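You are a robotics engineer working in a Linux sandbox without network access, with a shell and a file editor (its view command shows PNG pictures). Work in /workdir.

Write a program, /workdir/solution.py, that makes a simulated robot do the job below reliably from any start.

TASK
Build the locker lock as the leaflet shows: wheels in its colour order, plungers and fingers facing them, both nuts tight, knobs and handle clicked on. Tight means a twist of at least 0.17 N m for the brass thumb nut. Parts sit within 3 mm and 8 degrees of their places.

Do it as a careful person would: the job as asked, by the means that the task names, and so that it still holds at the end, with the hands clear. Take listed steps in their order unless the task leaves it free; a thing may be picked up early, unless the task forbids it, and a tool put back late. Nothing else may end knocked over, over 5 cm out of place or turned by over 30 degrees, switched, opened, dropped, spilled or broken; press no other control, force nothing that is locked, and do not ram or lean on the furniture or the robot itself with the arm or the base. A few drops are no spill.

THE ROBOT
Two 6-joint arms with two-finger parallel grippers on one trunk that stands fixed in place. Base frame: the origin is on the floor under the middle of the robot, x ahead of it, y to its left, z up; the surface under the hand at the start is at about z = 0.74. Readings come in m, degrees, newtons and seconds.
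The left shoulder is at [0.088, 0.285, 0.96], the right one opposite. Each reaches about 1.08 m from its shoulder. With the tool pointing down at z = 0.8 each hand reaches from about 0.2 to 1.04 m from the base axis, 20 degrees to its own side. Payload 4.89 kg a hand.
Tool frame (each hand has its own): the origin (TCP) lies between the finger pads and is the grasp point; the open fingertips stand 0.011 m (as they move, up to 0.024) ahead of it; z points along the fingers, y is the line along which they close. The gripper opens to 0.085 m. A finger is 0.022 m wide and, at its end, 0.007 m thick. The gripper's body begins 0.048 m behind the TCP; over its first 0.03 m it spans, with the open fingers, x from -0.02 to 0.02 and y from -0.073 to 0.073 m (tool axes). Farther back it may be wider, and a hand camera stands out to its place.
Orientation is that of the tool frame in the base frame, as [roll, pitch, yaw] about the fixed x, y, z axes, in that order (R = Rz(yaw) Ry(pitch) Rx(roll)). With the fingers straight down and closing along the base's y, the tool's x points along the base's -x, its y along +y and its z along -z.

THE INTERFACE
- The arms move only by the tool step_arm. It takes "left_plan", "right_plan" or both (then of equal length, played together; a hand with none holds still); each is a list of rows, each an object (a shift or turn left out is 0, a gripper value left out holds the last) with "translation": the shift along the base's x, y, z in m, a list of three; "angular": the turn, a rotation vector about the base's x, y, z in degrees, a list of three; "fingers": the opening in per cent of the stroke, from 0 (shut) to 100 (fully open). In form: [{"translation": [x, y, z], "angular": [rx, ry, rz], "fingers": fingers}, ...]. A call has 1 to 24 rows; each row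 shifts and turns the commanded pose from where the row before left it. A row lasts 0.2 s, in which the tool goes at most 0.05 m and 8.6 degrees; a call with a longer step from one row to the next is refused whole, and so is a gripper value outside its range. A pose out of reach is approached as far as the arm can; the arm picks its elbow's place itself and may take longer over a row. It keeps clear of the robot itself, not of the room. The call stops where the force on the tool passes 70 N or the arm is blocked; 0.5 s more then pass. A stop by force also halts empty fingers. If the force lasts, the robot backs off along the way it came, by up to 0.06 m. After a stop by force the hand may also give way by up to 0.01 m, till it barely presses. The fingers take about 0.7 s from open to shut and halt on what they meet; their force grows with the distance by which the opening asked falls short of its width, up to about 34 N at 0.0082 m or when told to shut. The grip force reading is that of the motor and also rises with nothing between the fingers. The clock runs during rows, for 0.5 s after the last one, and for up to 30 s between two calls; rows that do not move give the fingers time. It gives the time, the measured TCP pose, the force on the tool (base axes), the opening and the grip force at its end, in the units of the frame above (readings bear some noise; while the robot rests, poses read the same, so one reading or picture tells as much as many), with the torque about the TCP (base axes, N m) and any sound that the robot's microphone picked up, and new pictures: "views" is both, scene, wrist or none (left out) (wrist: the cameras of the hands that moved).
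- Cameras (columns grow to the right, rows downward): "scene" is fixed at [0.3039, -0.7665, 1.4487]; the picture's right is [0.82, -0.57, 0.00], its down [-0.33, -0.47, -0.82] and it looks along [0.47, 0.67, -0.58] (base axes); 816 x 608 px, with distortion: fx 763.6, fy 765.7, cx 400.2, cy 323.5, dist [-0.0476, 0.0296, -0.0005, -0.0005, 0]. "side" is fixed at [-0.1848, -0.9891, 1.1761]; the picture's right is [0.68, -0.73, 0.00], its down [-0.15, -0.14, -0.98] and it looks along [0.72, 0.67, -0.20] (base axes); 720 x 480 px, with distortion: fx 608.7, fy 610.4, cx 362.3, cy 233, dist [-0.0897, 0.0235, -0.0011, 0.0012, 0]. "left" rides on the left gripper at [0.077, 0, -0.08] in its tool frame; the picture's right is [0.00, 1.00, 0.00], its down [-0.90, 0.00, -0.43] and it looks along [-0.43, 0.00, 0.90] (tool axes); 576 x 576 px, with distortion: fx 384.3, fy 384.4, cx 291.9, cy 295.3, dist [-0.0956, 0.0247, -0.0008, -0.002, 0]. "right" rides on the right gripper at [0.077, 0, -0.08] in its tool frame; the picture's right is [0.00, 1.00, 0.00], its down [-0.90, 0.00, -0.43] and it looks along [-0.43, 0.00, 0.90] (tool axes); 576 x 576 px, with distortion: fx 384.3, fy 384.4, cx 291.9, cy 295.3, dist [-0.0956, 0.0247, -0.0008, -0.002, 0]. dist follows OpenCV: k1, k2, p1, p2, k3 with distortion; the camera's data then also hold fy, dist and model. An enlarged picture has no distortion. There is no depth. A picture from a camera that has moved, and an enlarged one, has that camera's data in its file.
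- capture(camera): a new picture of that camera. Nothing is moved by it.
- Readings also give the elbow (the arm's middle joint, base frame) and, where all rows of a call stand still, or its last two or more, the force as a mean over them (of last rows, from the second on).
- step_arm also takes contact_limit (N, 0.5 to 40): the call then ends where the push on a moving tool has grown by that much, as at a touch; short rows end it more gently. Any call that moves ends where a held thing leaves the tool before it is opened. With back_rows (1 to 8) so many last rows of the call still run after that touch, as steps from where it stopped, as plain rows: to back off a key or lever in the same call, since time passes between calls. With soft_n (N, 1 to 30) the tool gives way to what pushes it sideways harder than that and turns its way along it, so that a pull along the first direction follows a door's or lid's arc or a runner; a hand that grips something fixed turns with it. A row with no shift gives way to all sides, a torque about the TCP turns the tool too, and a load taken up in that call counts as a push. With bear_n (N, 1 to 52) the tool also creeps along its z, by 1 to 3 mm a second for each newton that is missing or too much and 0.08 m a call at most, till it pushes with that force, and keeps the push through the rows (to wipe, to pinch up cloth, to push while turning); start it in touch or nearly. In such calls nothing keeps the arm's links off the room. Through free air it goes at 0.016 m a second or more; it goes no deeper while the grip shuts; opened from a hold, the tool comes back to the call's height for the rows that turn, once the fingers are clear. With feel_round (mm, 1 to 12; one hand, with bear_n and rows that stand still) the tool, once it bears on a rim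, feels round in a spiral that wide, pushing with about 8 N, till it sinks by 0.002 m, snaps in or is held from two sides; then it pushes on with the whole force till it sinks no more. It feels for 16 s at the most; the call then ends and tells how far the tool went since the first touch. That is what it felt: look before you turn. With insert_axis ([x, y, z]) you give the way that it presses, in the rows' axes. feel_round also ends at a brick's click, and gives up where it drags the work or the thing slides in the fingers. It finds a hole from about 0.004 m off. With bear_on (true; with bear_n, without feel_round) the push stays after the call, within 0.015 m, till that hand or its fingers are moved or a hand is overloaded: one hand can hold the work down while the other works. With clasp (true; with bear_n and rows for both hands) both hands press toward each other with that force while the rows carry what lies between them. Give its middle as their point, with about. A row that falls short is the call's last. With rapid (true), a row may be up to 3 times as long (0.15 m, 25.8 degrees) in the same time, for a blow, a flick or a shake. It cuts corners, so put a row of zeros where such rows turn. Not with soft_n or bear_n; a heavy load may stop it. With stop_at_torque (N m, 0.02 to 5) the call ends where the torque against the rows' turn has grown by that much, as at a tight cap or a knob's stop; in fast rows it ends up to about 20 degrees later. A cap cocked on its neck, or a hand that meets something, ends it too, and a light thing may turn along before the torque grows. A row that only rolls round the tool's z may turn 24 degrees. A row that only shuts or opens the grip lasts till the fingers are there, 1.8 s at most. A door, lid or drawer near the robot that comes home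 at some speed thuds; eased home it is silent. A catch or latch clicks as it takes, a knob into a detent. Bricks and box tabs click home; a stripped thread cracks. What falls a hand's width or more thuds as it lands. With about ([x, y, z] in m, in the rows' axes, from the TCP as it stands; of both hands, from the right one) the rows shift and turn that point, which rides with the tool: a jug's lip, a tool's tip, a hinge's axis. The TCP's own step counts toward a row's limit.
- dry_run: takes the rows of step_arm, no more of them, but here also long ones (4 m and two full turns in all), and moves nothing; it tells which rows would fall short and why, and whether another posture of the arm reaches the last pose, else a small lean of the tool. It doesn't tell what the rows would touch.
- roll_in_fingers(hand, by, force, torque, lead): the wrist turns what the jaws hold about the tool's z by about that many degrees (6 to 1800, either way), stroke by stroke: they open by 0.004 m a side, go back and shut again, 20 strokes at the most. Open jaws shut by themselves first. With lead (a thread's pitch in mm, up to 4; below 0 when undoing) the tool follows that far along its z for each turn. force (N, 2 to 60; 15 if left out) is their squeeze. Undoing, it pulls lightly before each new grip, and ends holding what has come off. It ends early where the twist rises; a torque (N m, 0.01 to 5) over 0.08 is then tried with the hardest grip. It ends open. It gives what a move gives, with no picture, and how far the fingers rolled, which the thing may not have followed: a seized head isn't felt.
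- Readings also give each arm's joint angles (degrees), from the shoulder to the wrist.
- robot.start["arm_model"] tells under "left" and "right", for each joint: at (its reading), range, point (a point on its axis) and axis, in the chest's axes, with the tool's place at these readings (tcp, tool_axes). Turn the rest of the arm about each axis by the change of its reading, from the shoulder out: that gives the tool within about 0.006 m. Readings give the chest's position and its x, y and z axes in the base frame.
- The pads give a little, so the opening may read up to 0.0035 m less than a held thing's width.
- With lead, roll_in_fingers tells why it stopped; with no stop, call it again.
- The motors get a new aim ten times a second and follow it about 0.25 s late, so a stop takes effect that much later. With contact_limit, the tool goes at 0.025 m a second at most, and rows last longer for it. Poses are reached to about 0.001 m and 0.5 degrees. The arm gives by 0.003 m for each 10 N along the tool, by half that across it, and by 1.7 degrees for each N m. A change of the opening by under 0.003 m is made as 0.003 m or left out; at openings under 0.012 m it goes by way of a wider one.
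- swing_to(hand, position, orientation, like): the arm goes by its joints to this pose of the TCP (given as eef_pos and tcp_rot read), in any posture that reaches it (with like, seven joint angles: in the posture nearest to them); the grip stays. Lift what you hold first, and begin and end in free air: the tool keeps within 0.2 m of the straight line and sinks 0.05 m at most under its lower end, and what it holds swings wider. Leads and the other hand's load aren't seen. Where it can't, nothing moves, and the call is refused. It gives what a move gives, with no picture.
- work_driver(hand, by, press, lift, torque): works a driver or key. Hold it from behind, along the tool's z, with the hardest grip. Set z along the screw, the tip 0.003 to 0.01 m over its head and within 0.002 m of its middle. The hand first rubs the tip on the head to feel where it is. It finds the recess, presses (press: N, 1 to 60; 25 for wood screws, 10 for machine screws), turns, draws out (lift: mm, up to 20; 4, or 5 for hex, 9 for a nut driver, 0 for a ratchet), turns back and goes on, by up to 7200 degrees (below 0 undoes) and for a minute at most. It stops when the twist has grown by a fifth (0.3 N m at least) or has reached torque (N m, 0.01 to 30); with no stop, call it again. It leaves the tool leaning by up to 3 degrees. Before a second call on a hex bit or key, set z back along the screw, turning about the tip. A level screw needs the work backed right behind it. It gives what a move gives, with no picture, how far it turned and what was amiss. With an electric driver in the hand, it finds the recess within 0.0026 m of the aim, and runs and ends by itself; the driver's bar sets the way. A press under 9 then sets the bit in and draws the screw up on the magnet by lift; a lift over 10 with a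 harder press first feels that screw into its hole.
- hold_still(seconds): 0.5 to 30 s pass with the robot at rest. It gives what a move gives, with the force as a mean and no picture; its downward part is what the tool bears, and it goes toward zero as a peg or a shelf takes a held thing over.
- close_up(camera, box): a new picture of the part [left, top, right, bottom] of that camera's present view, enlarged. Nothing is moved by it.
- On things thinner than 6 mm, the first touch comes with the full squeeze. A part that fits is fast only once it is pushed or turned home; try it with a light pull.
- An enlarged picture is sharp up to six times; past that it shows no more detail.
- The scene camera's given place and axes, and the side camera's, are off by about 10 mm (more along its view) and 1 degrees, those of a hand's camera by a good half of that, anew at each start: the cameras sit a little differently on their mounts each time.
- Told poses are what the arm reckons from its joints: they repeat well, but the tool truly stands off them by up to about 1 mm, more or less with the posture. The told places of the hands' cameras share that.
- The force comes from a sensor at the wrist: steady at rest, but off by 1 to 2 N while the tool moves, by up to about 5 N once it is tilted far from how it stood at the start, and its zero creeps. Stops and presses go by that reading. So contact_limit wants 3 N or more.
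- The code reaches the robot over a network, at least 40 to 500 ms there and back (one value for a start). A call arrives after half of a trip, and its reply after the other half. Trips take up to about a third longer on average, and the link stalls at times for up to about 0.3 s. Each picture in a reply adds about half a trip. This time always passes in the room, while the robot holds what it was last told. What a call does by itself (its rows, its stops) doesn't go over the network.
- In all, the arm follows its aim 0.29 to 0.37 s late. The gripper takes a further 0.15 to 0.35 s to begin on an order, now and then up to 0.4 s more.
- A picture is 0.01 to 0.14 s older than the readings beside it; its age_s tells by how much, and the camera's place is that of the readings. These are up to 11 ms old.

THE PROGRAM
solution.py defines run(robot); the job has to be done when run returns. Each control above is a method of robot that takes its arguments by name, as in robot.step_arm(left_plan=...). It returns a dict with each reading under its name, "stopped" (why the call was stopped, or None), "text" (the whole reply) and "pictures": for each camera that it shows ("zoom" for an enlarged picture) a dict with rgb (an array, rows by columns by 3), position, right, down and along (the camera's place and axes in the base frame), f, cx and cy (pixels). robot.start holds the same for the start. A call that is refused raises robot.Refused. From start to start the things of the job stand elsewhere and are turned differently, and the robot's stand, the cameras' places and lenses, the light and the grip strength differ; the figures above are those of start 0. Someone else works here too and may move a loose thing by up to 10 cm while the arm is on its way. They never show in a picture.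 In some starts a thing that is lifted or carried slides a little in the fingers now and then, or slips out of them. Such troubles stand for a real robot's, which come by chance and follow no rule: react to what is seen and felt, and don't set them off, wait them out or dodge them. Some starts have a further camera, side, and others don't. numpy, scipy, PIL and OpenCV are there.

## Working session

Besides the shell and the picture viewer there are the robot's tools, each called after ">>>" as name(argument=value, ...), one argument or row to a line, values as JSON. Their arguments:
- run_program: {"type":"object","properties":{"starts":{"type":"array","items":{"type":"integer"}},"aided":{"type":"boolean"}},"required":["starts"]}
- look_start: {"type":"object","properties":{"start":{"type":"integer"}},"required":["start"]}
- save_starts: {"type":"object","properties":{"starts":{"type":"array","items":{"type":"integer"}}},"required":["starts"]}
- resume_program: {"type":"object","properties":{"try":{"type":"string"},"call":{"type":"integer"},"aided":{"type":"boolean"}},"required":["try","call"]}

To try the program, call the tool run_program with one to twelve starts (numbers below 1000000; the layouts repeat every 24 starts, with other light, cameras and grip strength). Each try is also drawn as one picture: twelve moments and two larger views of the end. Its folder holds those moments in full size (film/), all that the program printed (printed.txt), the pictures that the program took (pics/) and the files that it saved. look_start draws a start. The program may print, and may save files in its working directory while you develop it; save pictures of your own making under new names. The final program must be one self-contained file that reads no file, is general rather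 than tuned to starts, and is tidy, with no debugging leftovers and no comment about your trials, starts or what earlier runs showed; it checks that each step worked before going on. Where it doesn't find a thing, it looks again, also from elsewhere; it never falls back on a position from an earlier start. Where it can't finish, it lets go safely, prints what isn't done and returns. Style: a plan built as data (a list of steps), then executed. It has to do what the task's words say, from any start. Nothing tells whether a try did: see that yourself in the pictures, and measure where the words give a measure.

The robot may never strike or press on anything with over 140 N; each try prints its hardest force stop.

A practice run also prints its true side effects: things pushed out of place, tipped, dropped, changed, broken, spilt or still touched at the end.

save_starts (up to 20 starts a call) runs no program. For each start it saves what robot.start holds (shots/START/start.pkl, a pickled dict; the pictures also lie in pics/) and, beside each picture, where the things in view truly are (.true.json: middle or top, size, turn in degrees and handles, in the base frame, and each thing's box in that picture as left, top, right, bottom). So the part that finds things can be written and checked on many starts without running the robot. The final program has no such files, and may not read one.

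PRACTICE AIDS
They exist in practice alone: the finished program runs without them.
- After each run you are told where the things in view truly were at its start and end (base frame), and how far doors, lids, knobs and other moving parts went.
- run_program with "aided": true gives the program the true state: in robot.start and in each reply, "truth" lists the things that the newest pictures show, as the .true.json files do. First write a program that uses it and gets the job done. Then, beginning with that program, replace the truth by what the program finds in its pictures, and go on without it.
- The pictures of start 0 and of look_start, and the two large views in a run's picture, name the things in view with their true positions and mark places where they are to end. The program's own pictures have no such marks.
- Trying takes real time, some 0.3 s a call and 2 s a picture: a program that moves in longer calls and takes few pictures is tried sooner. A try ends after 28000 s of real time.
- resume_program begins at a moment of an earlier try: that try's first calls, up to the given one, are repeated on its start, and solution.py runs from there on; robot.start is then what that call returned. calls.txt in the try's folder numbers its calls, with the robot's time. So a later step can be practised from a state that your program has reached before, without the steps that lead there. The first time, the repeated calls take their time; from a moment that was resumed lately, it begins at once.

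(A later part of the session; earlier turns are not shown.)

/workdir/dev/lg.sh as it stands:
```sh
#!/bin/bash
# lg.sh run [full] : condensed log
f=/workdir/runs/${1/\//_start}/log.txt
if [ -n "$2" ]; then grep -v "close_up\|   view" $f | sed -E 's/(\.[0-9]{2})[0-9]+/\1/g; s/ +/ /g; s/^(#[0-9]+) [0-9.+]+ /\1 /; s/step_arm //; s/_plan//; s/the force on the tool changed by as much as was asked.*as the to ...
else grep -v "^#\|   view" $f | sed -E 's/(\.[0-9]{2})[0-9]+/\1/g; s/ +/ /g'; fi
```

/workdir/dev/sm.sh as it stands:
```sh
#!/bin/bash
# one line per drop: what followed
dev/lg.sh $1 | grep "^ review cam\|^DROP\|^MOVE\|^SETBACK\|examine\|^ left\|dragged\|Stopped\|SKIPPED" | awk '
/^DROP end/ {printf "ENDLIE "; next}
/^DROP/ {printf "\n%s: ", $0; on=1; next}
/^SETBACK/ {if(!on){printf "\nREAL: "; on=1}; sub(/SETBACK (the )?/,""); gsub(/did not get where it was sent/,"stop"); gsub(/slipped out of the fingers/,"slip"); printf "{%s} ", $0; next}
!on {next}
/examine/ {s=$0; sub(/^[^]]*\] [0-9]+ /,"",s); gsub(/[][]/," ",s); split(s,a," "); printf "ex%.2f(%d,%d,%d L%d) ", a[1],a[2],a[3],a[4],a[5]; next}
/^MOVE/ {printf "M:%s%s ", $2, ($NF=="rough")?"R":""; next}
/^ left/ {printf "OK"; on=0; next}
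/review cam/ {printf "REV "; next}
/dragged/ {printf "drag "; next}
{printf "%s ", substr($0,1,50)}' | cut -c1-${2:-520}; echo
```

>>> run_program(
  starts=[84,85,86,87,88,89,90,91,92,93,94,82],
  aided=true,
)

```text
start 84: the program ran to its end; ended at 1703 s after 605 calls; force stops 0; side effects: none; picture: runs/025_start84/film.png
truly, at the start (base frame, m): white collar middle [0.701, 0.033, 0.744], turned 120.0 degrees; red code wheel middle [0.746, 0.346, 0.755], turned 39.0 degrees; green click spring middle [0.984, 0.397, 0.749], turned 115.0 degrees; white collar middle [0.954, 0.196, 0.744], turned -25.0 degrees; yellow code wheel middle [0.682, 0.246, 0.755], turned -52.0 degrees; green click spring middle [0.674, 0.389, 0.749], turned -19.0 degrees; white collar middle [1.041, 0.259, 0.744], turned 130.0 degrees; blue code wheel middle [0.654, 0.445, 0.755], turned 129.0 degrees; green click spring middle [0.779, 0.449, 0.749], turned 130.0 degrees; brass fence bar middle [0.883, 0.379, 0.747], turned -105.0 degrees; steel latch cam middle [0.646, 0.124, 0.76], turned 95.0 degrees; orange spacer middle [0.667, 0.077, 0.75], turned 144.0 degrees; orange spacer middle [0.721, -0.27, 0.75], turned -17.0 degrees; teal lock cover middle [0.988, -0.055, 0.757], turned -88.0 degrees; black number knob middle [0.659, -0.314, 0.75], turned 93.0 degrees; black number knob middle [0.741, -0.092, 0.75], turned 37.0 degrees
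truly, at the end (base frame, m): white collar middle [0.85, 0.177, 0.766], turned 120.0 degrees; red code wheel middle [0.85, 0.178, 0.786], turned -90.0 degrees; green click spring middle [0.881, 0.054, 0.771], turned -90.0 degrees; white collar middle [0.85, 0.116, 0.766], turned -38.0 degrees; yellow code wheel middle [0.85, 0.116, 0.786], turned -90.0 degrees; green click spring middle [0.881, 0.178, 0.771], turned -90.0 degrees; white collar middle [0.85, 0.054, 0.766], turned -141.0 degrees; blue code wheel middle [0.85, 0.054, 0.786], turned -89.0 degrees; green click spring middle [0.881, 0.115, 0.771], turned -90.0 degrees; brass fence bar middle [0.82, 0.116, 0.769], turned -90.0 degrees; steel latch cam middle [0.874, -0.012, 0.782], turned -91.0 degrees; orange spacer middle [0.85, 0.228, 0.772], turned 42.0 degrees; orange spacer middle [0.85, -0.068, 0.772], turned -5.0 degrees; teal lock cover middle [0.85, 0.08, 0.785], turned -90.0 degrees; black number knob middle [0.85, 0.054, 0.8], turned -93.0 degrees; black number knob middle [0.85, 0.178, 0.8], turned -91.0 degrees

start 85: the program ran to its end; ended at 2268 s after 1056 calls; force stops 0; side effects: none; picture: runs/025_start85/film.png
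truly, at the start (base frame, m): white collar middle [0.874, 0.221, 0.744], turned 167.0 degrees; red code wheel middle [0.94, 0.218, 0.755], turned 101.0 degrees; green click spring middle [0.974, 0.159, 0.749], turned -143.0 degrees; white collar middle [0.703, 0.098, 0.744], turned -178.0 degrees; yellow code wheel middle [0.735, 0.424, 0.755], turned 131.0 degrees; green click spring middle [0.926, 0.446, 0.749], turned -97.0 degrees; white collar middle [0.935, 0.353, 0.744], turned 17.0 degrees; blue code wheel middle [0.709, 0.155, 0.755], turned 58.0 degrees; green click spring middle [0.968, 0.46, 0.749], turned 101.0 degrees; brass fence bar middle [1.021, 0.37, 0.747], turned -99.0 degrees; steel latch cam middle [0.633, -0.02, 0.76], turned -95.0 degrees; orange spacer middle [0.742, -0.116, 0.75], turned 24.0 degrees; orange spacer middle [0.765, -0.281, 0.75], turned 118.0 degrees; teal lock cover middle [0.976, -0.197, 0.757], turned -89.0 degrees; black number knob middle [1.094, -0.273, 0.75], turned 81.0 degrees; black number knob middle [0.562, -0.219, 0.75], turned -22.0 degrees
truly, at the end (base frame, m): white collar middle [0.85, 0.077, 0.767], turned 151.0 degrees; red code wheel middle [0.85, 0.078, 0.786], turned -89.0 degrees; green click spring middle [0.881, 0.078, 0.771], turned -91.0 degrees; white collar middle [0.85, 0.016, 0.766], turned -176.0 degrees; yellow code wheel middle [0.85, 0.016, 0.786], turned -89.0 degrees; green click spring middle [0.88, -0.046, 0.771], turned -90.0 degrees; white collar middle [0.849, -0.046, 0.766], turned -147.0 degrees; blue code wheel middle [0.85, -0.046, 0.786], turned -87.0 degrees; green click spring middle [0.88, 0.015, 0.771], turned -90.0 degrees; brass fence bar middle [0.819, 0.016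, 0.769], turned -90.0 degrees; steel latch cam middle [0.874, -0.112, 0.782], turned -90.0 degrees; orange spacer middle [0.849, 0.128, 0.772], turned 39.0 degrees; orange spacer middle [0.85, -0.168, 0.772], turned 132.0 degrees; teal lock cover middle [0.856, -0.02, 0.798], turned -88.0 degrees; black number knob middle [1.094, -0.273, 0.75], turned 81.0 degrees; black number knob middle [0.562, -0.219, 0.75], turned -22.0 degrees
SKIPPED red wheel a red wheel is nowhere to be found

start 86: the program ran to its end; ended at 1373 s after 524 calls; force stops 0; side effects: none; picture: runs/025_start86/film.png
truly, at the start (base frame, m): white collar middle [0.591, 0.323, 0.744], turned -53.0 degrees; red code wheel middle [0.692, 0.16, 0.755], turned 180.0 degrees; green click spring middle [0.967, 0.125, 0.749], turned -99.0 degrees; white collar middle [0.642, -0.012, 0.744], turned 141.0 degrees; yellow code wheel middle [0.875, 0.453, 0.755], turned -87.0 degrees; green click spring middle [0.715, 0.112, 0.749], turned -157.0 degrees; white collar middle [0.751, 0.5, 0.744], turned -131.0 degrees; blue code wheel middle [0.766, 0.407, 0.755], turned 29.0 degrees; green click spring middle [1.011, 0.096, 0.749], turned -65.0 degrees; brass fence bar middle [0.948, 0.312, 0.747], turned 75.0 degrees; steel latch cam middle [0.619, -0.343, 0.76], turned 74.0 degrees; orange spacer middle [0.692, -0.455, 0.75], turned -97.0 degrees; orange spacer middle [0.754, -0.296, 0.75], turned -26.0 degrees; teal lock cover middle [0.986, -0.18, 0.757], turned -87.0 degrees; black number knob middle [0.732, -0.21, 0.75], turned -58.0 degrees; black number knob middle [0.7, -0.021, 0.75], turned -141.0 degrees
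truly, at the end (base frame, m): white collar middle [0.85, 0.066, 0.766], turned -69.0 degrees; red code wheel middle [0.85, 0.128, 0.786], turned -93.0 degrees; green click spring middle [0.881, 0.066, 0.771], turned -90.0 degrees; white collar middle [0.85, 0.127, 0.766], turned 156.0 degrees; yellow code wheel middle [0.85, 0.066, 0.786], turned -91.0 degrees; green click spring middle [0.881, 0.128, 0.771], turned -90.0 degrees; white collar middle [0.85, 0.004, 0.766], turned 125.0 degrees; blue code wheel middle [0.85, 0.004, 0.786], turned -89.0 degrees; green click spring middle [0.881, 0.004, 0.771], turned -90.0 degrees; brass fence bar middle [0.819, 0.066, 0.769], turned -90.0 degrees; steel latch cam middle [0.874, -0.062, 0.782], turned -90.0 degrees; orange spacer middle [0.849, -0.118, 0.772], turned -67.0 degrees; orange spacer middle [0.85, 0.178, 0.772], turned -144.0 degrees; teal lock cover middle [0.851, 0.03, 0.785], turned -90.0 degrees; black number knob middle [0.85, 0.066, 0.8], turned -89.0 degrees; black number knob middle [0.85, 0.128, 0.8], turned -90.0 degrees

start 87: the program ran to its end; ended at 1457 s after 548 calls; force stops 0; side effects: none; picture: runs/025_start87/film.png
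truly, at the start (base frame, m): white collar middle [0.988, 0.069, 0.744], turned -154.0 degrees; red code wheel middle [0.815, 0.488, 0.755], turned -105.0 degrees; green click spring middle [0.836, 0.411, 0.749], turned -41.0 degrees; white collar middle [0.808, 0.34, 0.744], turned -155.0 degrees; yellow code wheel middle [0.946, 0.311, 0.755], turned 70.0 degrees; green click spring middle [0.962, 0.227, 0.749], turned 39.0 degrees; white collar middle [0.948, 0.178, 0.744], turned -64.0 degrees; blue code wheel middle [0.66, 0.231, 0.755], turned -169.0 degrees; green click spring middle [0.827, 0.24, 0.749], turned -165.0 degrees; brass fence bar middle [1.004, 0.379, 0.747], turned -90.0 degrees; steel latch cam middle [0.754, -0.185, 0.76], turned -77.0 degrees; orange spacer middle [0.607, -0.098, 0.75], turned 0.0 degrees; orange spacer middle [0.662, -0.403, 0.75], turned 171.0 degrees; teal lock cover middle [0.981, -0.132, 0.757], turned -98.0 degrees; black number knob middle [0.89, -0.381, 0.75], turned -32.0 degrees; black number knob middle [0.828, -0.327, 0.75], turned 150.0 degrees
truly, at the end (base frame, m): white collar middle [0.85, 0.004, 0.766], turned -52.0 degrees; red code wheel middle [0.85, 0.127, 0.786], turned -91.0 degrees; green click spring middle [0.881, 0.065, 0.771], turned -90.0 degrees; white collar middle [0.85, 0.066, 0.766], turned -171.0 degrees; yellow code wheel middle [0.85, 0.065, 0.786], turned -90.0 degrees; green click spring middle [0.881, 0.003, 0.771], turned -90.0 degrees; white collar middle [0.85, 0.128, 0.766], turned -69.0 degrees; blue code wheel middle [0.85, 0.004, 0.786], turned -91.0 degrees; green click spring middle [0.88, 0.127, 0.771], turned -90.0 degrees; brass fence bar middle [0.819, 0.066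, 0.769], turned -90.0 degrees; steel latch cam middle [0.874, -0.062, 0.782], turned -91.0 degrees; orange spacer middle [0.85, 0.178, 0.772], turned 14.0 degrees; orange spacer middle [0.85, -0.118, 0.772], turned -158.0 degrees; teal lock cover middle [0.851, 0.03, 0.785], turned -90.0 degrees; black number knob middle [0.85, 0.004, 0.8], turned -90.0 degrees; black number knob middle [0.85, 0.065, 0.8], turned -92.0 degrees

start 88: the program ran to its end; ended at 1710 s after 627 calls; force stops 0; side effects: none; picture: runs/025_start88/film.png
truly, at the start (base frame, m): white collar middle [1.031, 0.136, 0.744], turned 128.0 degrees; red code wheel middle [0.662, 0.211, 0.755], turned -90.0 degrees; green click spring middle [0.628, 0.126, 0.749], turned -122.0 degrees; white collar middle [0.747, -0.021, 0.744], turned 20.0 degrees; yellow code wheel middle [0.947, 0.343, 0.755], turned 78.0 degrees; green click spring middle [0.924, 0.24, 0.749], turned 11.0 degrees; white collar middle [1.028, 0.185, 0.744], turned -57.0 degrees; blue code wheel middle [1.0, 0.06, 0.755], turned -174.0 degrees; green click spring middle [0.847, 0.325, 0.749], turned -19.0 degrees; brass fence bar middle [1.057, 0.425, 0.747], turned 13.0 degrees; steel latch cam middle [0.71, 0.119, 0.76], turned 32.0 degrees; orange spacer middle [0.887, -0.202, 0.75], turned -127.0 degrees; orange spacer middle [0.799, -0.303, 0.75], turned -139.0 degrees; teal lock cover middle [0.994, -0.168, 0.757], turned -89.0 degrees; black number knob middle [0.827, -0.19, 0.75], turned 74.0 degrees; black number knob middle [0.916, -0.298, 0.75], turned 149.0 degrees
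truly, at the end (base frame, m): white collar middle [0.85, 0.005, 0.766], turned -127.0 degrees; red code wheel middle [0.85, 0.129, 0.786], turned -81.0 degrees; green click spring middle [0.881, 0.066, 0.771], turned -90.0 degrees; white collar middle [0.85, 0.128, 0.766], turned 36.0 degrees; yellow code wheel middle [0.85, 0.066, 0.786], turned -92.0 degrees; green click spring middle [0.88, 0.128, 0.771], turned -90.0 degrees; white collar middle [0.85, 0.066, 0.766], turned 34.0 degrees; blue code wheel middle [0.85, 0.005, 0.786], turned -89.0 degrees; green click spring middle [0.881, 0.004, 0.771], turned -90.0 degrees; brass fence bar middle [0.819, 0.066, 0.769], turned -90.0 degrees; steel latch cam middle [0.875, -0.062, 0.782], turned -90.0 degrees; orange spacer middle [0.85, 0.178, 0.772], turned 173.0 degrees; orange spacer middle [0.85, -0.118, 0.772], turned -123.0 degrees; teal lock cover middle [0.851, 0.03, 0.785], turned -90.0 degrees; black number knob middle [0.85, 0.066, 0.8], turned -90.0 degrees; black number knob middle [0.916, -0.298, 0.75], turned 149.0 degrees
SKIPPED knob tries

start 89: the program ran to its end; ended at 1616 s after 628 calls; force stops 0; side effects: none; picture: runs/025_start89/film.png
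truly, at the start (base frame, m): white collar middle [0.677, 0.177, 0.744], turned -120.0 degrees; red code wheel middle [0.881, 0.316, 0.755], turned -96.0 degrees; green click spring middle [0.681, 0.112, 0.749], turned 155.0 degrees; white collar middle [0.623, 0.371, 0.744], turned -60.0 degrees; yellow code wheel middle [1.029, 0.164, 0.755], turned 72.0 degrees; green click spring middle [1.01, 0.303, 0.749], turned -152.0 degrees; white collar middle [1.105, 0.43, 0.744], turned 169.0 degrees; blue code wheel middle [0.952, 0.186, 0.755], turned -102.0 degrees; green click spring middle [0.699, 0.302, 0.749], turned 81.0 degrees; brass fence bar middle [0.827, 0.555, 0.747], turned 96.0 degrees; steel latch cam middle [0.863, -0.273, 0.76], turned -52.0 degrees; orange spacer middle [0.917, -0.343, 0.75], turned 112.0 degrees; orange spacer middle [0.708, 0.015, 0.75], turned -96.0 degrees; teal lock cover middle [0.997, -0.136, 0.757], turned -90.0 degrees; black number knob middle [0.679, -0.099, 0.75], turned 72.0 degrees; black number knob middle [0.644, -0.247, 0.75], turned -55.0 degrees
truly, at the end (base frame, m): white collar middle [0.85, 0.178, 0.766], turned -121.0 degrees; red code wheel middle [0.85, 0.178, 0.786], turned -91.0 degrees; green click spring middle [0.881, 0.178, 0.771], turned -90.0 degrees; white collar middle [0.85, 0.116, 0.766], turned -87.0 degrees; yellow code wheel middle [0.85, 0.116, 0.786], turned -91.0 degrees; green click spring middle [0.88, 0.054, 0.771], turned -90.0 degrees; white collar middle [0.85, 0.054, 0.766], turned -84.0 degrees; blue code wheel middle [0.85, 0.054, 0.786], turned -90.0 degrees; green click spring middle [0.881, 0.116, 0.771], turned -90.0 degrees; brass fence bar middle [0.819, 0.116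, 0.769], turned -90.0 degrees; steel latch cam middle [0.874, -0.012, 0.782], turned -90.0 degrees; orange spacer middle [0.849, -0.068, 0.772], turned 124.0 degrees; orange spacer middle [0.85, 0.228, 0.772], turned -80.0 degrees; teal lock cover middle [0.85, 0.08, 0.785], turned -90.0 degrees; black number knob middle [0.85, 0.178, 0.8], turned -91.0 degrees; black number knob middle [0.85, 0.116, 0.8], turned -89.0 degrees

start 90: the program ran to its end; ended at 1915 s after 710 calls; force stops 0; side effects: none; picture: runs/025_start90/film.png
truly, at the start (base frame, m): white collar middle [0.861, 0.249, 0.744], turned 146.0 degrees; red code wheel middle [0.88, 0.332, 0.755], turned 144.0 degrees; green click spring middle [0.981, 0.097, 0.749], turned 24.0 degrees; white collar middle [0.823, 0.425, 0.744], turned 113.0 degrees; yellow code wheel middle [0.675, 0.061, 0.755], turned -123.0 degrees; green click spring middle [0.645, 0.43, 0.749], turned 160.0 degrees; white collar middle [0.987, 0.422, 0.744], turned -45.0 degrees; blue code wheel middle [0.823, 0.479, 0.755], turned 27.0 degrees; green click spring middle [0.859, 0.386, 0.749], turned -7.0 degrees; brass fence bar middle [1.093, 0.342, 0.747], turned -168.0 degrees; steel latch cam middle [0.673, -0.037, 0.76], turned 12.0 degrees; orange spacer middle [0.695, -0.434, 0.75], turned -57.0 degrees; orange spacer middle [0.87, -0.24, 0.75], turned 83.0 degrees; teal lock cover middle [0.968, -0.15, 0.757], turned -100.0 degrees; black number knob middle [1.075, -0.249, 0.75], turned -76.0 degrees; black number knob middle [0.836, -0.394, 0.75], turned -67.0 degrees
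truly, at the end (base frame, m): white collar middle [0.85, 0.128, 0.766], turned 131.0 degrees; red code wheel middle [0.85, 0.128, 0.786], turned -92.0 degrees; green click spring middle [0.88, 0.003, 0.771], turned -90.0 degrees; white collar middle [0.85, 0.066, 0.766], turned 83.0 degrees; yellow code wheel middle [0.85, 0.066, 0.786], turned -90.0 degrees; green click spring middle [0.88, 0.066, 0.771], turned -90.0 degrees; white collar middle [0.85, 0.004, 0.766], turned -76.0 degrees; blue code wheel middle [0.85, 0.004, 0.786], turned -91.0 degrees; green click spring middle [0.88, 0.128, 0.771], turned -90.0 degrees; brass fence bar middle [0.819, 0.066, 0.769], turned -90.0 degrees; steel latch cam middle [0.875, -0.062, 0.782], turned -90.0 degrees; orange spacer middle [0.85, 0.178, 0.772], turned -162.0 degrees; orange spacer middle [0.85, -0.118, 0.772], turned -21.0 degrees; teal lock cover middle [0.85, 0.03, 0.785], turned -90.0 degrees; black number knob middle [0.85, 0.004, 0.8], turned -90.0 degrees; black number knob middle [0.85, 0.066, 0.8], turned -91.0 degrees

start 91: the program ran to its end; ended at 1654 s after 642 calls; force stops 0; side effects: none; picture: runs/025_start91/film.png
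truly, at the start (base frame, m): white collar middle [0.75, 0.34, 0.744], turned -176.0 degrees; red code wheel middle [0.719, 0.535, 0.755], turned -59.0 degrees; green click spring middle [0.807, 0.33, 0.749], turned -139.0 degrees; white collar middle [1.012, 0.33, 0.744], turned -167.0 degrees; yellow code wheel middle [0.678, 0.247, 0.755], turned 149.0 degrees; green click spring middle [0.836, 0.449, 0.749], turned -147.0 degrees; white collar middle [0.736, 0.131, 0.744], turned 6.0 degrees; blue code wheel middle [0.803, 0.572, 0.755], turned -3.0 degrees; green click spring middle [0.675, 0.364, 0.749], turned -70.0 degrees; brass fence bar middle [0.949, 0.376, 0.747], turned 85.0 degrees; steel latch cam middle [0.653, 0.085, 0.76], turned 62.0 degrees; orange spacer middle [0.902, -0.381, 0.75], turned 93.0 degrees; orange spacer middle [0.817, -0.339, 0.75], turned -59.0 degrees; teal lock cover middle [0.992, -0.12, 0.757], turned -89.0 degrees; black number knob middle [0.919, -0.247, 0.75], turned 167.0 degrees; black number knob middle [0.736, -0.017, 0.75], turned 170.0 degrees
truly, at the end (base frame, m): white collar middle [0.85, 0.116, 0.766], turned 169.0 degrees; red code wheel middle [0.849, 0.178, 0.786], turned -90.0 degrees; green click spring middle [0.88, 0.178, 0.771], turned -90.0 degrees; white collar middle [0.85, 0.054, 0.766], turned 72.0 degrees; yellow code wheel middle [0.85, 0.116, 0.786], turned -90.0 degrees; green click spring middle [0.881, 0.054, 0.771], turned -90.0 degrees; white collar middle [0.85, 0.177, 0.766], turned 6.0 degrees; blue code wheel middle [0.85, 0.054, 0.786], turned -94.0 degrees; green click spring middle [0.881, 0.116, 0.771], turned -90.0 degrees; brass fence bar middle [0.819, 0.116, 0.769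], turned -90.0 degrees; steel latch cam middle [0.874, -0.013, 0.782], turned -90.0 degrees; orange spacer middle [0.85, -0.068, 0.772], turned 108.0 degrees; orange spacer middle [0.851, 0.227, 0.772], turned 147.0 degrees; teal lock cover middle [0.85, 0.08, 0.785], turned -90.0 degrees; black number knob middle [0.85, 0.116, 0.8], turned -89.0 degrees; black number knob middle [0.849, 0.178, 0.8], turned -90.0 degrees

start 92: the program ran to its end; ended at 2241 s after 832 calls; force stops 0; side effects: none; picture: runs/025_start92/film.png
truly, at the start (base frame, m): white collar middle [0.965, 0.067, 0.744], turned -154.0 degrees; red code wheel middle [1.076, 0.374, 0.755], turned -124.0 degrees; green click spring middle [0.682, 0.094, 0.749], turned -4.0 degrees; white collar middle [0.771, 0.368, 0.744], turned 14.0 degrees; yellow code wheel middle [0.762, 0.235, 0.755], turned 156.0 degrees; green click spring middle [0.869, 0.429, 0.749], turned -145.0 degrees; white collar middle [0.851, 0.289, 0.744], turned 38.0 degrees; blue code wheel middle [0.754, -0.034, 0.755], turned -83.0 degrees; green click spring middle [0.923, 0.345, 0.749], turned 125.0 degrees; brass fence bar middle [1.021, 0.108, 0.747], turned -89.0 degrees; steel latch cam middle [0.841, -0.463, 0.76], turned -99.0 degrees; orange spacer middle [1.063, -0.236, 0.75], turned -80.0 degrees; orange spacer middle [0.663, -0.193, 0.75], turned -127.0 degrees; teal lock cover middle [0.974, -0.18, 0.757], turned -92.0 degrees; black number knob middle [0.637, -0.239, 0.75], turned -162.0 degrees; black number knob middle [0.827, -0.165, 0.75], turned -55.0 degrees
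truly, at the end (base frame, m): white collar middle [0.85, 0.004, 0.766], turned -67.0 degrees; red code wheel middle [0.85, 0.128, 0.786], turned -88.0 degrees; green click spring middle [0.881, 0.128, 0.771], turned -90.0 degrees; white collar middle [0.85, 0.066, 0.766], turned 22.0 degrees; yellow code wheel middle [0.85, 0.066, 0.786], turned -87.0 degrees; green click spring middle [0.881, 0.066, 0.771], turned -90.0 degrees; white collar middle [0.85, 0.128, 0.766], turned 21.0 degrees; blue code wheel middle [0.85, 0.004, 0.786], turned -89.0 degrees; green click spring middle [0.88, 0.004, 0.771], turned -91.0 degrees; brass fence bar middle [0.819, 0.066, 0.769], turned -90.0 degrees; steel latch cam middle [0.874, -0.062, 0.782], turned -90.0 degrees; orange spacer middle [0.85, -0.118, 0.772], turned 37.0 degrees; orange spacer middle [0.849, 0.178, 0.772], turned -112.0 degrees; teal lock cover middle [0.85, 0.03, 0.785], turned -90.0 degrees; black number knob middle [0.637, -0.239, 0.75], turned -162.0 degrees; black number knob middle [0.827, -0.165, 0.75], turned -55.0 degrees

start 93: the program ran to its end; ended at 1389 s after 597 calls; force stops 0; side effects: none; picture: runs/025_start93/film.png
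truly, at the start (base frame, m): white collar middle [0.645, 0.116, 0.744], turned -163.0 degrees; red code wheel middle [0.841, 0.348, 0.755], turned -172.0 degrees; green click spring middle [0.978, 0.135, 0.749], turned 140.0 degrees; white collar middle [0.959, -0.032, 0.744], turned 1.0 degrees; yellow code wheel middle [1.01, 0.31, 0.755], turned -163.0 degrees; green click spring middle [0.733, -0.055, 0.749], turned 91.0 degrees; white collar middle [0.801, 0.208, 0.744], turned 62.0 degrees; blue code wheel middle [0.736, 0.097, 0.755], turned 157.0 degrees; green click spring middle [0.705, 0.198, 0.749], turned 141.0 degrees; brass fence bar middle [0.634, 0.303, 0.747], turned -45.0 degrees; steel latch cam middle [0.922, -0.455, 0.76], turned -49.0 degrees; orange spacer middle [0.722, -0.457, 0.75], turned -64.0 degrees; orange spacer middle [0.856, -0.244, 0.75], turned 84.0 degrees; teal lock cover middle [0.973, -0.238, 0.757], turned -98.0 degrees; black number knob middle [0.592, -0.358, 0.75], turned 40.0 degrees; black number knob middle [0.727, -0.289, 0.75], turned 158.0 degrees
truly, at the end (base frame, m): white collar middle [0.85, 0.015, 0.766], turned -164.0 degrees; red code wheel middle [0.85, 0.078, 0.786], turned -91.0 degrees; green click spring middle [0.88, -0.047, 0.771], turned -90.0 degrees; white collar middle [0.85, -0.046, 0.766], turned -123.0 degrees; yellow code wheel middle [0.85, 0.016, 0.786], turned -89.0 degrees; green click spring middle [0.881, 0.077, 0.771], turned -90.0 degrees; white collar middle [0.85, 0.078, 0.766], turned 52.0 degrees; blue code wheel middle [0.85, -0.046, 0.786], turned -90.0 degrees; green click spring middle [0.881, 0.015, 0.771], turned -90.0 degrees; brass fence bar middle [0.819, 0.016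, 0.769], turned -90.0 degrees; steel latch cam middle [0.874, -0.112, 0.782], turned -90.0 degrees; orange spacer middle [0.85, -0.168, 0.772], turned -35.0 degrees; orange spacer middle [0.849, 0.128, 0.772], turned 12.0 degrees; teal lock cover middle [0.849, -0.021, 0.785], turned -90.0 degrees; black number knob middle [0.85, -0.046, 0.8], turned -88.0 degrees; black number knob middle [0.85, 0.016, 0.8], turned -91.0 degrees

start 94: the program ran to its end; ended at 2004 s after 631 calls; force stops 0; side effects: none; picture: runs/025_start94/film.png
truly, at the start (base frame, m): white collar middle [0.829, 0.333, 0.744], turned -75.0 degrees; red code wheel middle [0.753, 0.354, 0.755], turned 6.0 degrees; green click spring middle [0.644, 0.146, 0.749], turned -75.0 degrees; white collar middle [0.665, 0.052, 0.744], turned -152.0 degrees; yellow code wheel middle [0.953, 0.201, 0.755], turned -109.0 degrees; green click spring middle [0.698, 0.189, 0.749], turned 29.0 degrees; white collar middle [0.985, 0.134, 0.744], turned -53.0 degrees; blue code wheel middle [0.991, -0.065, 0.755], turned -115.0 degrees; green click spring middle [0.749, 0.076, 0.749], turned -33.0 degrees; brass fence bar middle [1.018, 0.356, 0.747], turned 95.0 degrees; steel latch cam middle [0.805, -0.301, 0.76], turned 110.0 degrees; orange spacer middle [0.709, -0.168, 0.75], turned 180.0 degrees; orange spacer middle [0.601, -0.345, 0.75], turned -172.0 degrees; teal lock cover middle [1.0, -0.289, 0.757], turned -95.0 degrees; black number knob middle [0.825, -0.36, 0.75], turned 153.0 degrees; black number knob middle [0.731, -0.096, 0.75], turned -75.0 degrees
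truly, at the end (base frame, m): white collar middle [0.85, 0.015, 0.766], turned -89.0 degrees; red code wheel middle [0.85, 0.078, 0.786], turned -89.0 degrees; green click spring middle [0.881, 0.078, 0.771], turned -90.0 degrees; white collar middle [0.85, 0.078, 0.766], turned -152.0 degrees; yellow code wheel middle [0.85, 0.016, 0.786], turned -90.0 degrees; green click spring middle [0.881, 0.015, 0.771], turned -90.0 degrees; white collar middle [0.85, -0.046, 0.766], turned 37.0 degrees; blue code wheel middle [0.85, -0.046, 0.786], turned -90.0 degrees; green click spring middle [0.881, -0.046, 0.771], turned -90.0 degrees; brass fence bar middle [0.819, 0.015, 0.769], turned -90.0 degrees; steel latch cam middle [0.875, -0.113, 0.782], turned -90.0 degrees; orange spacer middle [0.85, 0.127, 0.772], turned -166.0 degrees; orange spacer middle [0.85, -0.169, 0.772], turned -156.0 degrees; teal lock cover middle [0.85, -0.021, 0.785], turned -90.0 degrees; black number knob middle [0.825, -0.36, 0.75], turned 153.0 degrees; black number knob middle [0.707, -0.093, 0.75], turned -81.0 degrees
SKIPPED nut tries

start 82: the program ran to its end; ended at 1720 s after 605 calls; force stops 0; side effects: none; picture: runs/025_start82/film.png
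truly, at the start (base frame, m): white collar middle [0.807, 0.402, 0.744], turned 176.0 degrees; red code wheel middle [0.771, 0.484, 0.755], turned -46.0 degrees; green click spring middle [0.961, 0.115, 0.749], turned -156.0 degrees; white collar middle [0.617, 0.054, 0.744], turned 96.0 degrees; yellow code wheel middle [0.749, 0.316, 0.755], turned -91.0 degrees; green click spring middle [0.931, 0.285, 0.749], turned 60.0 degrees; white collar middle [0.727, 0.127, 0.744], turned 105.0 degrees; blue code wheel middle [0.813, 0.257, 0.755], turned -73.0 degrees; green click spring middle [0.658, 0.224, 0.749], turned -16.0 degrees; brass fence bar middle [1.098, 0.389, 0.747], turned -74.0 degrees; steel latch cam middle [0.814, -0.372, 0.76], turned -178.0 degrees; orange spacer middle [0.732, -0.161, 0.75], turned 47.0 degrees; orange spacer middle [0.673, -0.115, 0.75], turned 176.0 degrees; teal lock cover middle [0.996, -0.113, 0.757], turned -93.0 degrees; black number knob middle [0.974, -0.4, 0.75], turned -159.0 degrees; black number knob middle [0.739, -0.008, 0.75], turned -21.0 degrees
truly, at the end (base frame, m): white collar middle [0.85, 0.004, 0.766], turned 143.0 degrees; red code wheel middle [0.85, 0.128, 0.786], turned -90.0 degrees; green click spring middle [0.88, 0.004, 0.771], turned -90.0 degrees; white collar middle [0.85, 0.066, 0.766], turned 97.0 degrees; yellow code wheel middle [0.85, 0.066, 0.786], turned -91.0 degrees; green click spring middle [0.88, 0.066, 0.771], turned -90.0 degrees; white collar middle [0.85, 0.128, 0.766], turned 104.0 degrees; blue code wheel middle [0.849, 0.004, 0.786], turned -89.0 degrees; green click spring middle [0.88, 0.128, 0.771], turned -90.0 degrees; brass fence bar middle [0.819, 0.066,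 0.769], turned -90.0 degrees; steel latch cam middle [0.875, -0.062, 0.782], turned -91.0 degrees; orange spacer middle [0.85, -0.118, 0.772], turned 46.0 degrees; orange spacer middle [0.85, 0.177, 0.772], turned -170.0 degrees; teal lock cover middle [0.85, 0.03, 0.785], turned -90.0 degrees; black number knob middle [0.85, 0.066, 0.8], turned -90.0 degrees; black number knob middle [0.85, 0.128, 0.8], turned -90.0 degrees
```

```bash
cd /workdir; for s in 84 85 86 87 88 89 90 91 92 93 94 82; do echo -n "== $s"; dev/sm.sh 025/$s 700; done
```

```text
== 84
REAL: {left arm stop} ex0.92(688,109,750 L0) M:spacer 
DROP false alarm spacer: {false alarm} M:spacer OK
DROP false alarm red wheel: {false alarm} M:yellow OK
REAL: {fence is not as it was last seen} M:fence {fence is not as it was last seen} ex0.88(882,378,747 L0) M:fence OK
REAL: {right arm stop} ex0.78(959,50,743 L0) ex0.78(959,50,743 L0) REV M:coverR drag ex0.87(949,348,743 L0) ex0.98(949,348,743 L0) M:cover OK
REAL: {nut did not come up} ex0.93(608,-109,745 L0) M:nut OK

== 85
REAL: {click spring is not as it was last seen} M:click M:click 
DROP false alarm click spring: {false alarm} M:cam OK
DROP cover 19 23: {cover slip} REV ex0.31(889,101,778 L103) ex0.20(806,140,758 L92) ex0.32(894,38,771 L115) ex0.31(896,-111,767 L78) ex0.24(900,-111,764 L96) ex0.10(867,136,763 L66) ex0.28(960,-121,752 L115) ex0.27(960,-130,752 L115) ex0.39(815,49,784 L84) ex0.27(892,133,772 L115) ex0.31(894,55,769 L115) ex0.52(899,-126,769 L119) ex0.27(895,-117,785 L19) ex0.18(798,21,757 L115) ex0.26(913,113,757 L98) ex0.15(792,-8,778 L98) ex0.16(760,-159,770 L115) ex0.21(848,-214,758 L108) ex0.15(973,-262,760 L84) ex0.30(899,-156,766 L115) ex0.20(887,124,780 L115) ex0.28(974,-114,760 L83) ex0.25(975,-125,760 L84) ex0.31(890,100,772 L100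) ex0.31(844,174,765 L106) ex0.45(850,-46,798 L94) ex0.28(847,-48,800 L

== 86
DROP cover 10 15: {cover slip} ex0.87(980,4,753 L3) REV M:cover OK

== 87
REAL: {right arm stop} ex0.86(748,91,747 L0) M:fence OK
REAL: {left arm stop} ex0.96(709,83,745 L0) M:nut {fingers shut to 0 mm on the nut} ex0.97(634,69,745 L0) M:nut OK

== 88
DROP false alarm fence: {false alarm} REV M:cover OK
DROP false alarm knob: {false alarm} M:knob 
DROP false alarm knob: {false alarm} M:knobR {knob did not come up} M:knobR {knob did not come up} M:knobR {knob did not come up} M:knobR {knob did not come up} M:knobR {knob did not come up} M:knobR {knob did not come up} M:knobR {knob did not come up} M:knobR {knob did not come up} M:knobR {knob did not come up} M:knobR {knob did not come up} SKIPPED knob tries Stopped because tries. Not done: knob, the check o 

== 89
DROP false alarm blue wheel: {false alarm} M:click OK
REAL: {cam is not as it was last seen} M:cam {right arm stop} ex0.85(874,-198,759 L0) M:cam {fingers shut to 0 mm on the cam} ex0.86(788,-156,759 L0) M:cam OK
DROP cover 9 15: {cover slip} ex0.62(941,15,752 L19) ex0.63(941,15,752 L20) REV M:coverR drag ex0.89(949,267,743 L0) ex0.98(949,267,743 L0) M:cover OK
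REAL: {right arm stop} ex0.92(707,57,750 L0) M:knob OK

== 90
REAL: {right arm stop} ex0.88(737,-121,748 L89) M:spacer OK
DROP cover 9 14: {cover slip} ex0.91(1019,16,754 L3) REV M:coverR drag ex0.92(939,299,743 L0) ex0.98(939,299,743 L0) M:cover {left arm stop} ex0.98(938,298,743 L0) ex0.98(938,298,743 L0) REV M:cover OK
DROP false alarm knob: {false alarm} M:knob OK
DROP false alarm knob: {false alarm} M:knob OK
DROP false alarm knob: {false alarm} M:knob OK

== 91
REAL: {left arm stop} ex0.92(726,132,755 L0) M:yellow OK
DROP fence 20 38: {fence slip} ex0.83(729,267,761 L11) ex0.85(729,267,761 L11) M:fence OK
DROP cover 10 15: {cover slip} ex0.74(952,55,743 L0) ex0.74(952,55,743 L0) REV M:coverR drag ex0.86(943,353,743 L0) ex0.98(943,353,743 L0) M:cover OK
REAL: {right arm stop} ex0.94(724,-119,745 L0) M:nut {left arm stop} ex0.95(649,77,745 L0) M:nut OK
DROP false alarm knob: {false alarm} M:knob OK

== 92
REAL: {right arm stop} ex0.88(905,-258,748 L89) M:spacerR ex0.98(702,-268,750 L0) M:spacer OK
DROP false alarm collar: {false alarm} M:collar 
DROP false alarm collar: {false alarm} M:red OK
DROP fence 4 9: {fence slip} ex0.83(763,67,751 L89) M:fenceR ex0.86(673,109,750 L90) M:fenceR M:fenceR ex0.91(646,51,747 L0) M:fence OK
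DROP cover 10 15: {cover slip} ex0.57(943,9,752 L19) ex0.59(943,9,752 L19) REV ex0.64(883,66,775 L24) ex0.69(883,66,776 L25) M:click {click spring does not go down to its place} ex0.61(878,66,771 L146) ex0.73(878,66,771 L146) M:clickR ex0.92(720,70,746 L45) M:clickR ex0.91(716,88,749 L0) M:click OK

== 93
REAL: {fingers shut to 0 mm on the spacer} ex0.95(887,-331,750 L0) M:spacer OK
REAL: {left arm stop} ex0.83(858,185,749 L0) M:click OK
DROP fence 7 24: {left arm stop} ex0.90(642,268,747 L0) M:fence OK

== 94
DROP false alarm red wheel: {false alarm} M:yellow OK
DROP cover 28 34: {cover slip} ex0.67(750,-75,755 L10) ex0.69(750,-75,755 L10) REV M:cover OK
DROP false alarm nut: {false alarm} ex0.81(850,-169,794 L180) M:nutR {nut is not as it was last seen} M:nutR {nut did not come up} ex0.81(850,-168,793 L180) M:nutR {nut is not as it was last seen} M:nutR {nut did not come up} ex0.81(850,-168,794 L180) M:nutR {nut is not as it was last seen} M:nutR {nut did not come up} ex0.81(850,-168,794 L180) M:nutR {nut is not as it was last seen} M:nutR {nut did not come up} ex0.81(850,-168,794 L180) M:nutR {nut is not as it was last seen} M:nutR {nut did not come up} ex0.81(850,-168,794 L179) M:nutR {nut is not as it was last seen} SKIPPED nut tries Stopped because tries. Not done: handle, knob, kno 

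== 82
DROP false alarm blue wheel: {false alarm} M:click OK
REAL: {fingers shut to 22 mm on the fence} ex0.86(1094,371,747 L0) M:fence OK
DROP cover 8 13: {cover slip} ex0.76(959,2,743 L0) ex0.76(959,2,743 L0) REV M:coverR drag ex0.90(956,302,743 L0) ex0.98(956,302,743 L0) M:cover OK
DROP false alarm handle: {false alarm} M:handle OK
```

```bash
cd /workdir; wc -l src/*.py; cat src/j_steps.py
```

```text
   247 src/a_geom.py
   169 src/b_parts.py
   247 src/c_vision.py
   206 src/d_find.py
   159 src/e_arm.py
    88 src/f_bench.py
   273 src/g_plan.py
   301 src/h_survey.py
   260 src/i_work.py
   163 src/j_steps.py
  2113 total


# ---------------------------------------------------------------- the plan

MOST_TRIES = 18


@dataclass
class Fit:
    """One part to fit: where it belongs on the base, how far it slides on, and how it is made fast. See Place."""
    name: str
    seat: tuple
    depth: float
    finish: str = "seat"
    lean: float = 30.0
    fall: float = 0.0
    proud: float = 0.0
    part: Part = None  # the one that was used
    tries: int = 0
    setbacks: int = 0

    @property
    def done(self):
        return bool(self.part and self.part.fitted)


@dataclass
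class Review:
    """A second look at fitted parts, which later steps might have disturbed; it undoes the step of one that is off."""
    name: str
    shapes: tuple
    done: bool = False
    tries: int = 0
    setbacks: int = 0


def build_plan(colours):
    """The leaflet's panels in their order, with the wheels' colours as read from it."""
    return [
        *(Fit("spacer", (x, 0, FLOOR), 38) for x in STUDS_X),
        *(Fit("collar", (x, 0, FLOOR), 30) for x in WHEELS_X),
        *(Fit(f"{colour} wheel", (x, 0, 31), 21) for colour, x in zip(colours, WHEELS_X)),
        *(Fit("click spring", (x, SOCKETS_Y + 0.3, FLOOR), 6) for x in WHEELS_X),
        Fit("cam", (CAM_X, 0, FLOOR), 30),
        Fit("fence", (WHEELS_X[1], FENCE_Y, FLOOR), 16),
        Review("the check of the inner parts", (WHEEL, SPRING, CAM, FENCE)),
        Fit("cover", (0, 0, 42), 19, lean=50, fall=7),
        *(Fit("nut", (x, 0, 48), 12, "screw", lean=0, proud=6.3) for x in STUDS_X),
        Fit("handle", (CAM_X, 0, 50.5), 11, "click", lean=12, proud=1.3),
        *(Fit("knob", (x, 0, 50), 11, "click", lean=12, proud=1.3) for x in WHEELS_X),
        Review("the check of the knobs and the handle", (HANDLE, KNOB)),
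    ]


class Job:
    """Looks the table over and then carries the plan out, step by step."""

    def __init__(self, robot):
        self.arms = [Arm(robot, "left"), Arm(robot, "right")]
        self.bench = Bench()
        self.lookout = Lookout(self.bench, self.arms)
        self.plan = []

    @staticmethod
    def insist(action, *arguments):
        for _ in range(3):
            try:
                return action(*arguments)
            except Setback as setback:
                print("SETBACK", setback)  #D
                why = setback
        raise Stuck(why)

    def prepare(self):
        lookout, (left, right) = self.lookout, self.arms
        for action, arm in ((lookout.find_base, right), (lookout.calibrate, right), (lookout.calibrate, left),
                            (lookout.find_table, left), (lookout.read_leaflet, left)):
            self.insist(action, arm)
        self.plan = build_plan(lookout.colours)
        self.bench.wanted = [KINDS[step.name] for step in self.plan if isinstance(step, Fit)]
        self.insist(lookout.survey)

    def execute(self):
        """Works on the first step that is not done, till there is none."""
        actions = {Fit: self.fit, Review: self.review}
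        while step := next((step for step in self.plan if not step.done), None):
            save_state("s%d" % self.plan.index(step) + "x" * bool(step.tries), self.lookout)  #D
            if step.tries == MOST_TRIES:
                raise Stuck(f"{MOST_TRIES} tries at one step came to nothing")
            step.tries += 1
            try:
                actions[type(step)](step)
            except Setback:
                print("SETBACK", __import__("sys").exc_info()[1])  #D
                step.setbacks += 1
                for before, after in zip(self.plan, self.plan[1:]):
                    if after is step and isinstance(before, Review):
                        before.done, before.tries = False, 0

    def goal(self, step):
        return Place(self.bench.base @ pose(step.seat), step.depth, step.lean, step.fall, step.proud, step.finish)

    def find(self, step):
        """Makes sure that the step's part is on the bench; one that sits in its place unaided completes the step."""
        kind, goal = KINDS[step.name], self.goal(step)
        if kind in self.bench.missing():
            self.lookout.look_in_place(kind, goal.at)
        if kind in self.bench.missing():
            self.lookout.seek(kind)
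        seated = [part for part in self.bench.loose(kind) if (np.abs(goal.misfit(part)) < (1.8, 1.5, 3)).all()]
        if seated and step.finish == "seat":
            step.part, seated[0].at, seated[0].fitted = seated[0], goal.at, True

    def fit(self, step):
        """Makes one move towards having a part of the step's kind in its place; one that lies on the base goes first."""
        bench, kind, goal = self.bench, KINDS[step.name], self.goal(step)
        self.find(step)
        if step.done:
            return
        parts = sorted(bench.loose(kind), key=lambda part: apart(part.at, goal.at))
        parts = [part for part in parts if bench.over_base(part.middle)][:1] or parts
        moves = [move for part in parts if (move := next_move(bench, self.arms, part, goal, step.setbacks))]
        if not moves:
            bench.lose(parts[0])
            raise (Stuck if step.setbacks > 4 else Setback)(f"no {kind.name} can be gripped")
        move = min(moves, key=lambda m: m.cost + apart(m.part.at, goal.at) / 200)
        Handling(self.lookout, move).run()
        step.part = move.part if move.part.fitted else None

    def review(self, step):
        """Takes loose parts off the base, one at each try; then looks the step's parts over, unless they are covered."""
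        bench, later = self.bench, self.plan[self.plan.index(step) + 1:]
        for other in later:
            if isinstance(other, Fit) and not other.done:
                self.find(other)
        strays = [part for part in bench.parts if not part.fitted and bench.over_base(part.middle)]
        if strays and (move := next_move(bench, self.arms, strays[0], None, step.setbacks)):
            Handling(self.lookout, move).run()
            return
        parts = [part for part in bench.parts if part.fitted and part.kind.shape in step.shapes]
        if not strays and not any(other.done for other in later):
            self.lookout.review(parts)
        for other in self.plan:
            if isinstance(other, Fit) and not other.done:
                other.part = None
        step.done = all(part.fitted for part in parts) or step.tries > 4

    def stand_clear(self):
        for arm in self.arms:
            self.insist(self.lookout.travel, arm, arm.rest)


def run(robot):
    job = Job(robot)
    try:
        try:
            job.prepare()
            job.execute()
        finally:
            job.stand_clear()
    except (Stuck, robot.Refused) as why:
        undone = [step.name for step in job.plan if not step.done] if job.plan else ["the whole lock"]
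        print(f"Stopped because {why}. Not done: {', '.join(undone) or 'taking the hands away'}.")
```

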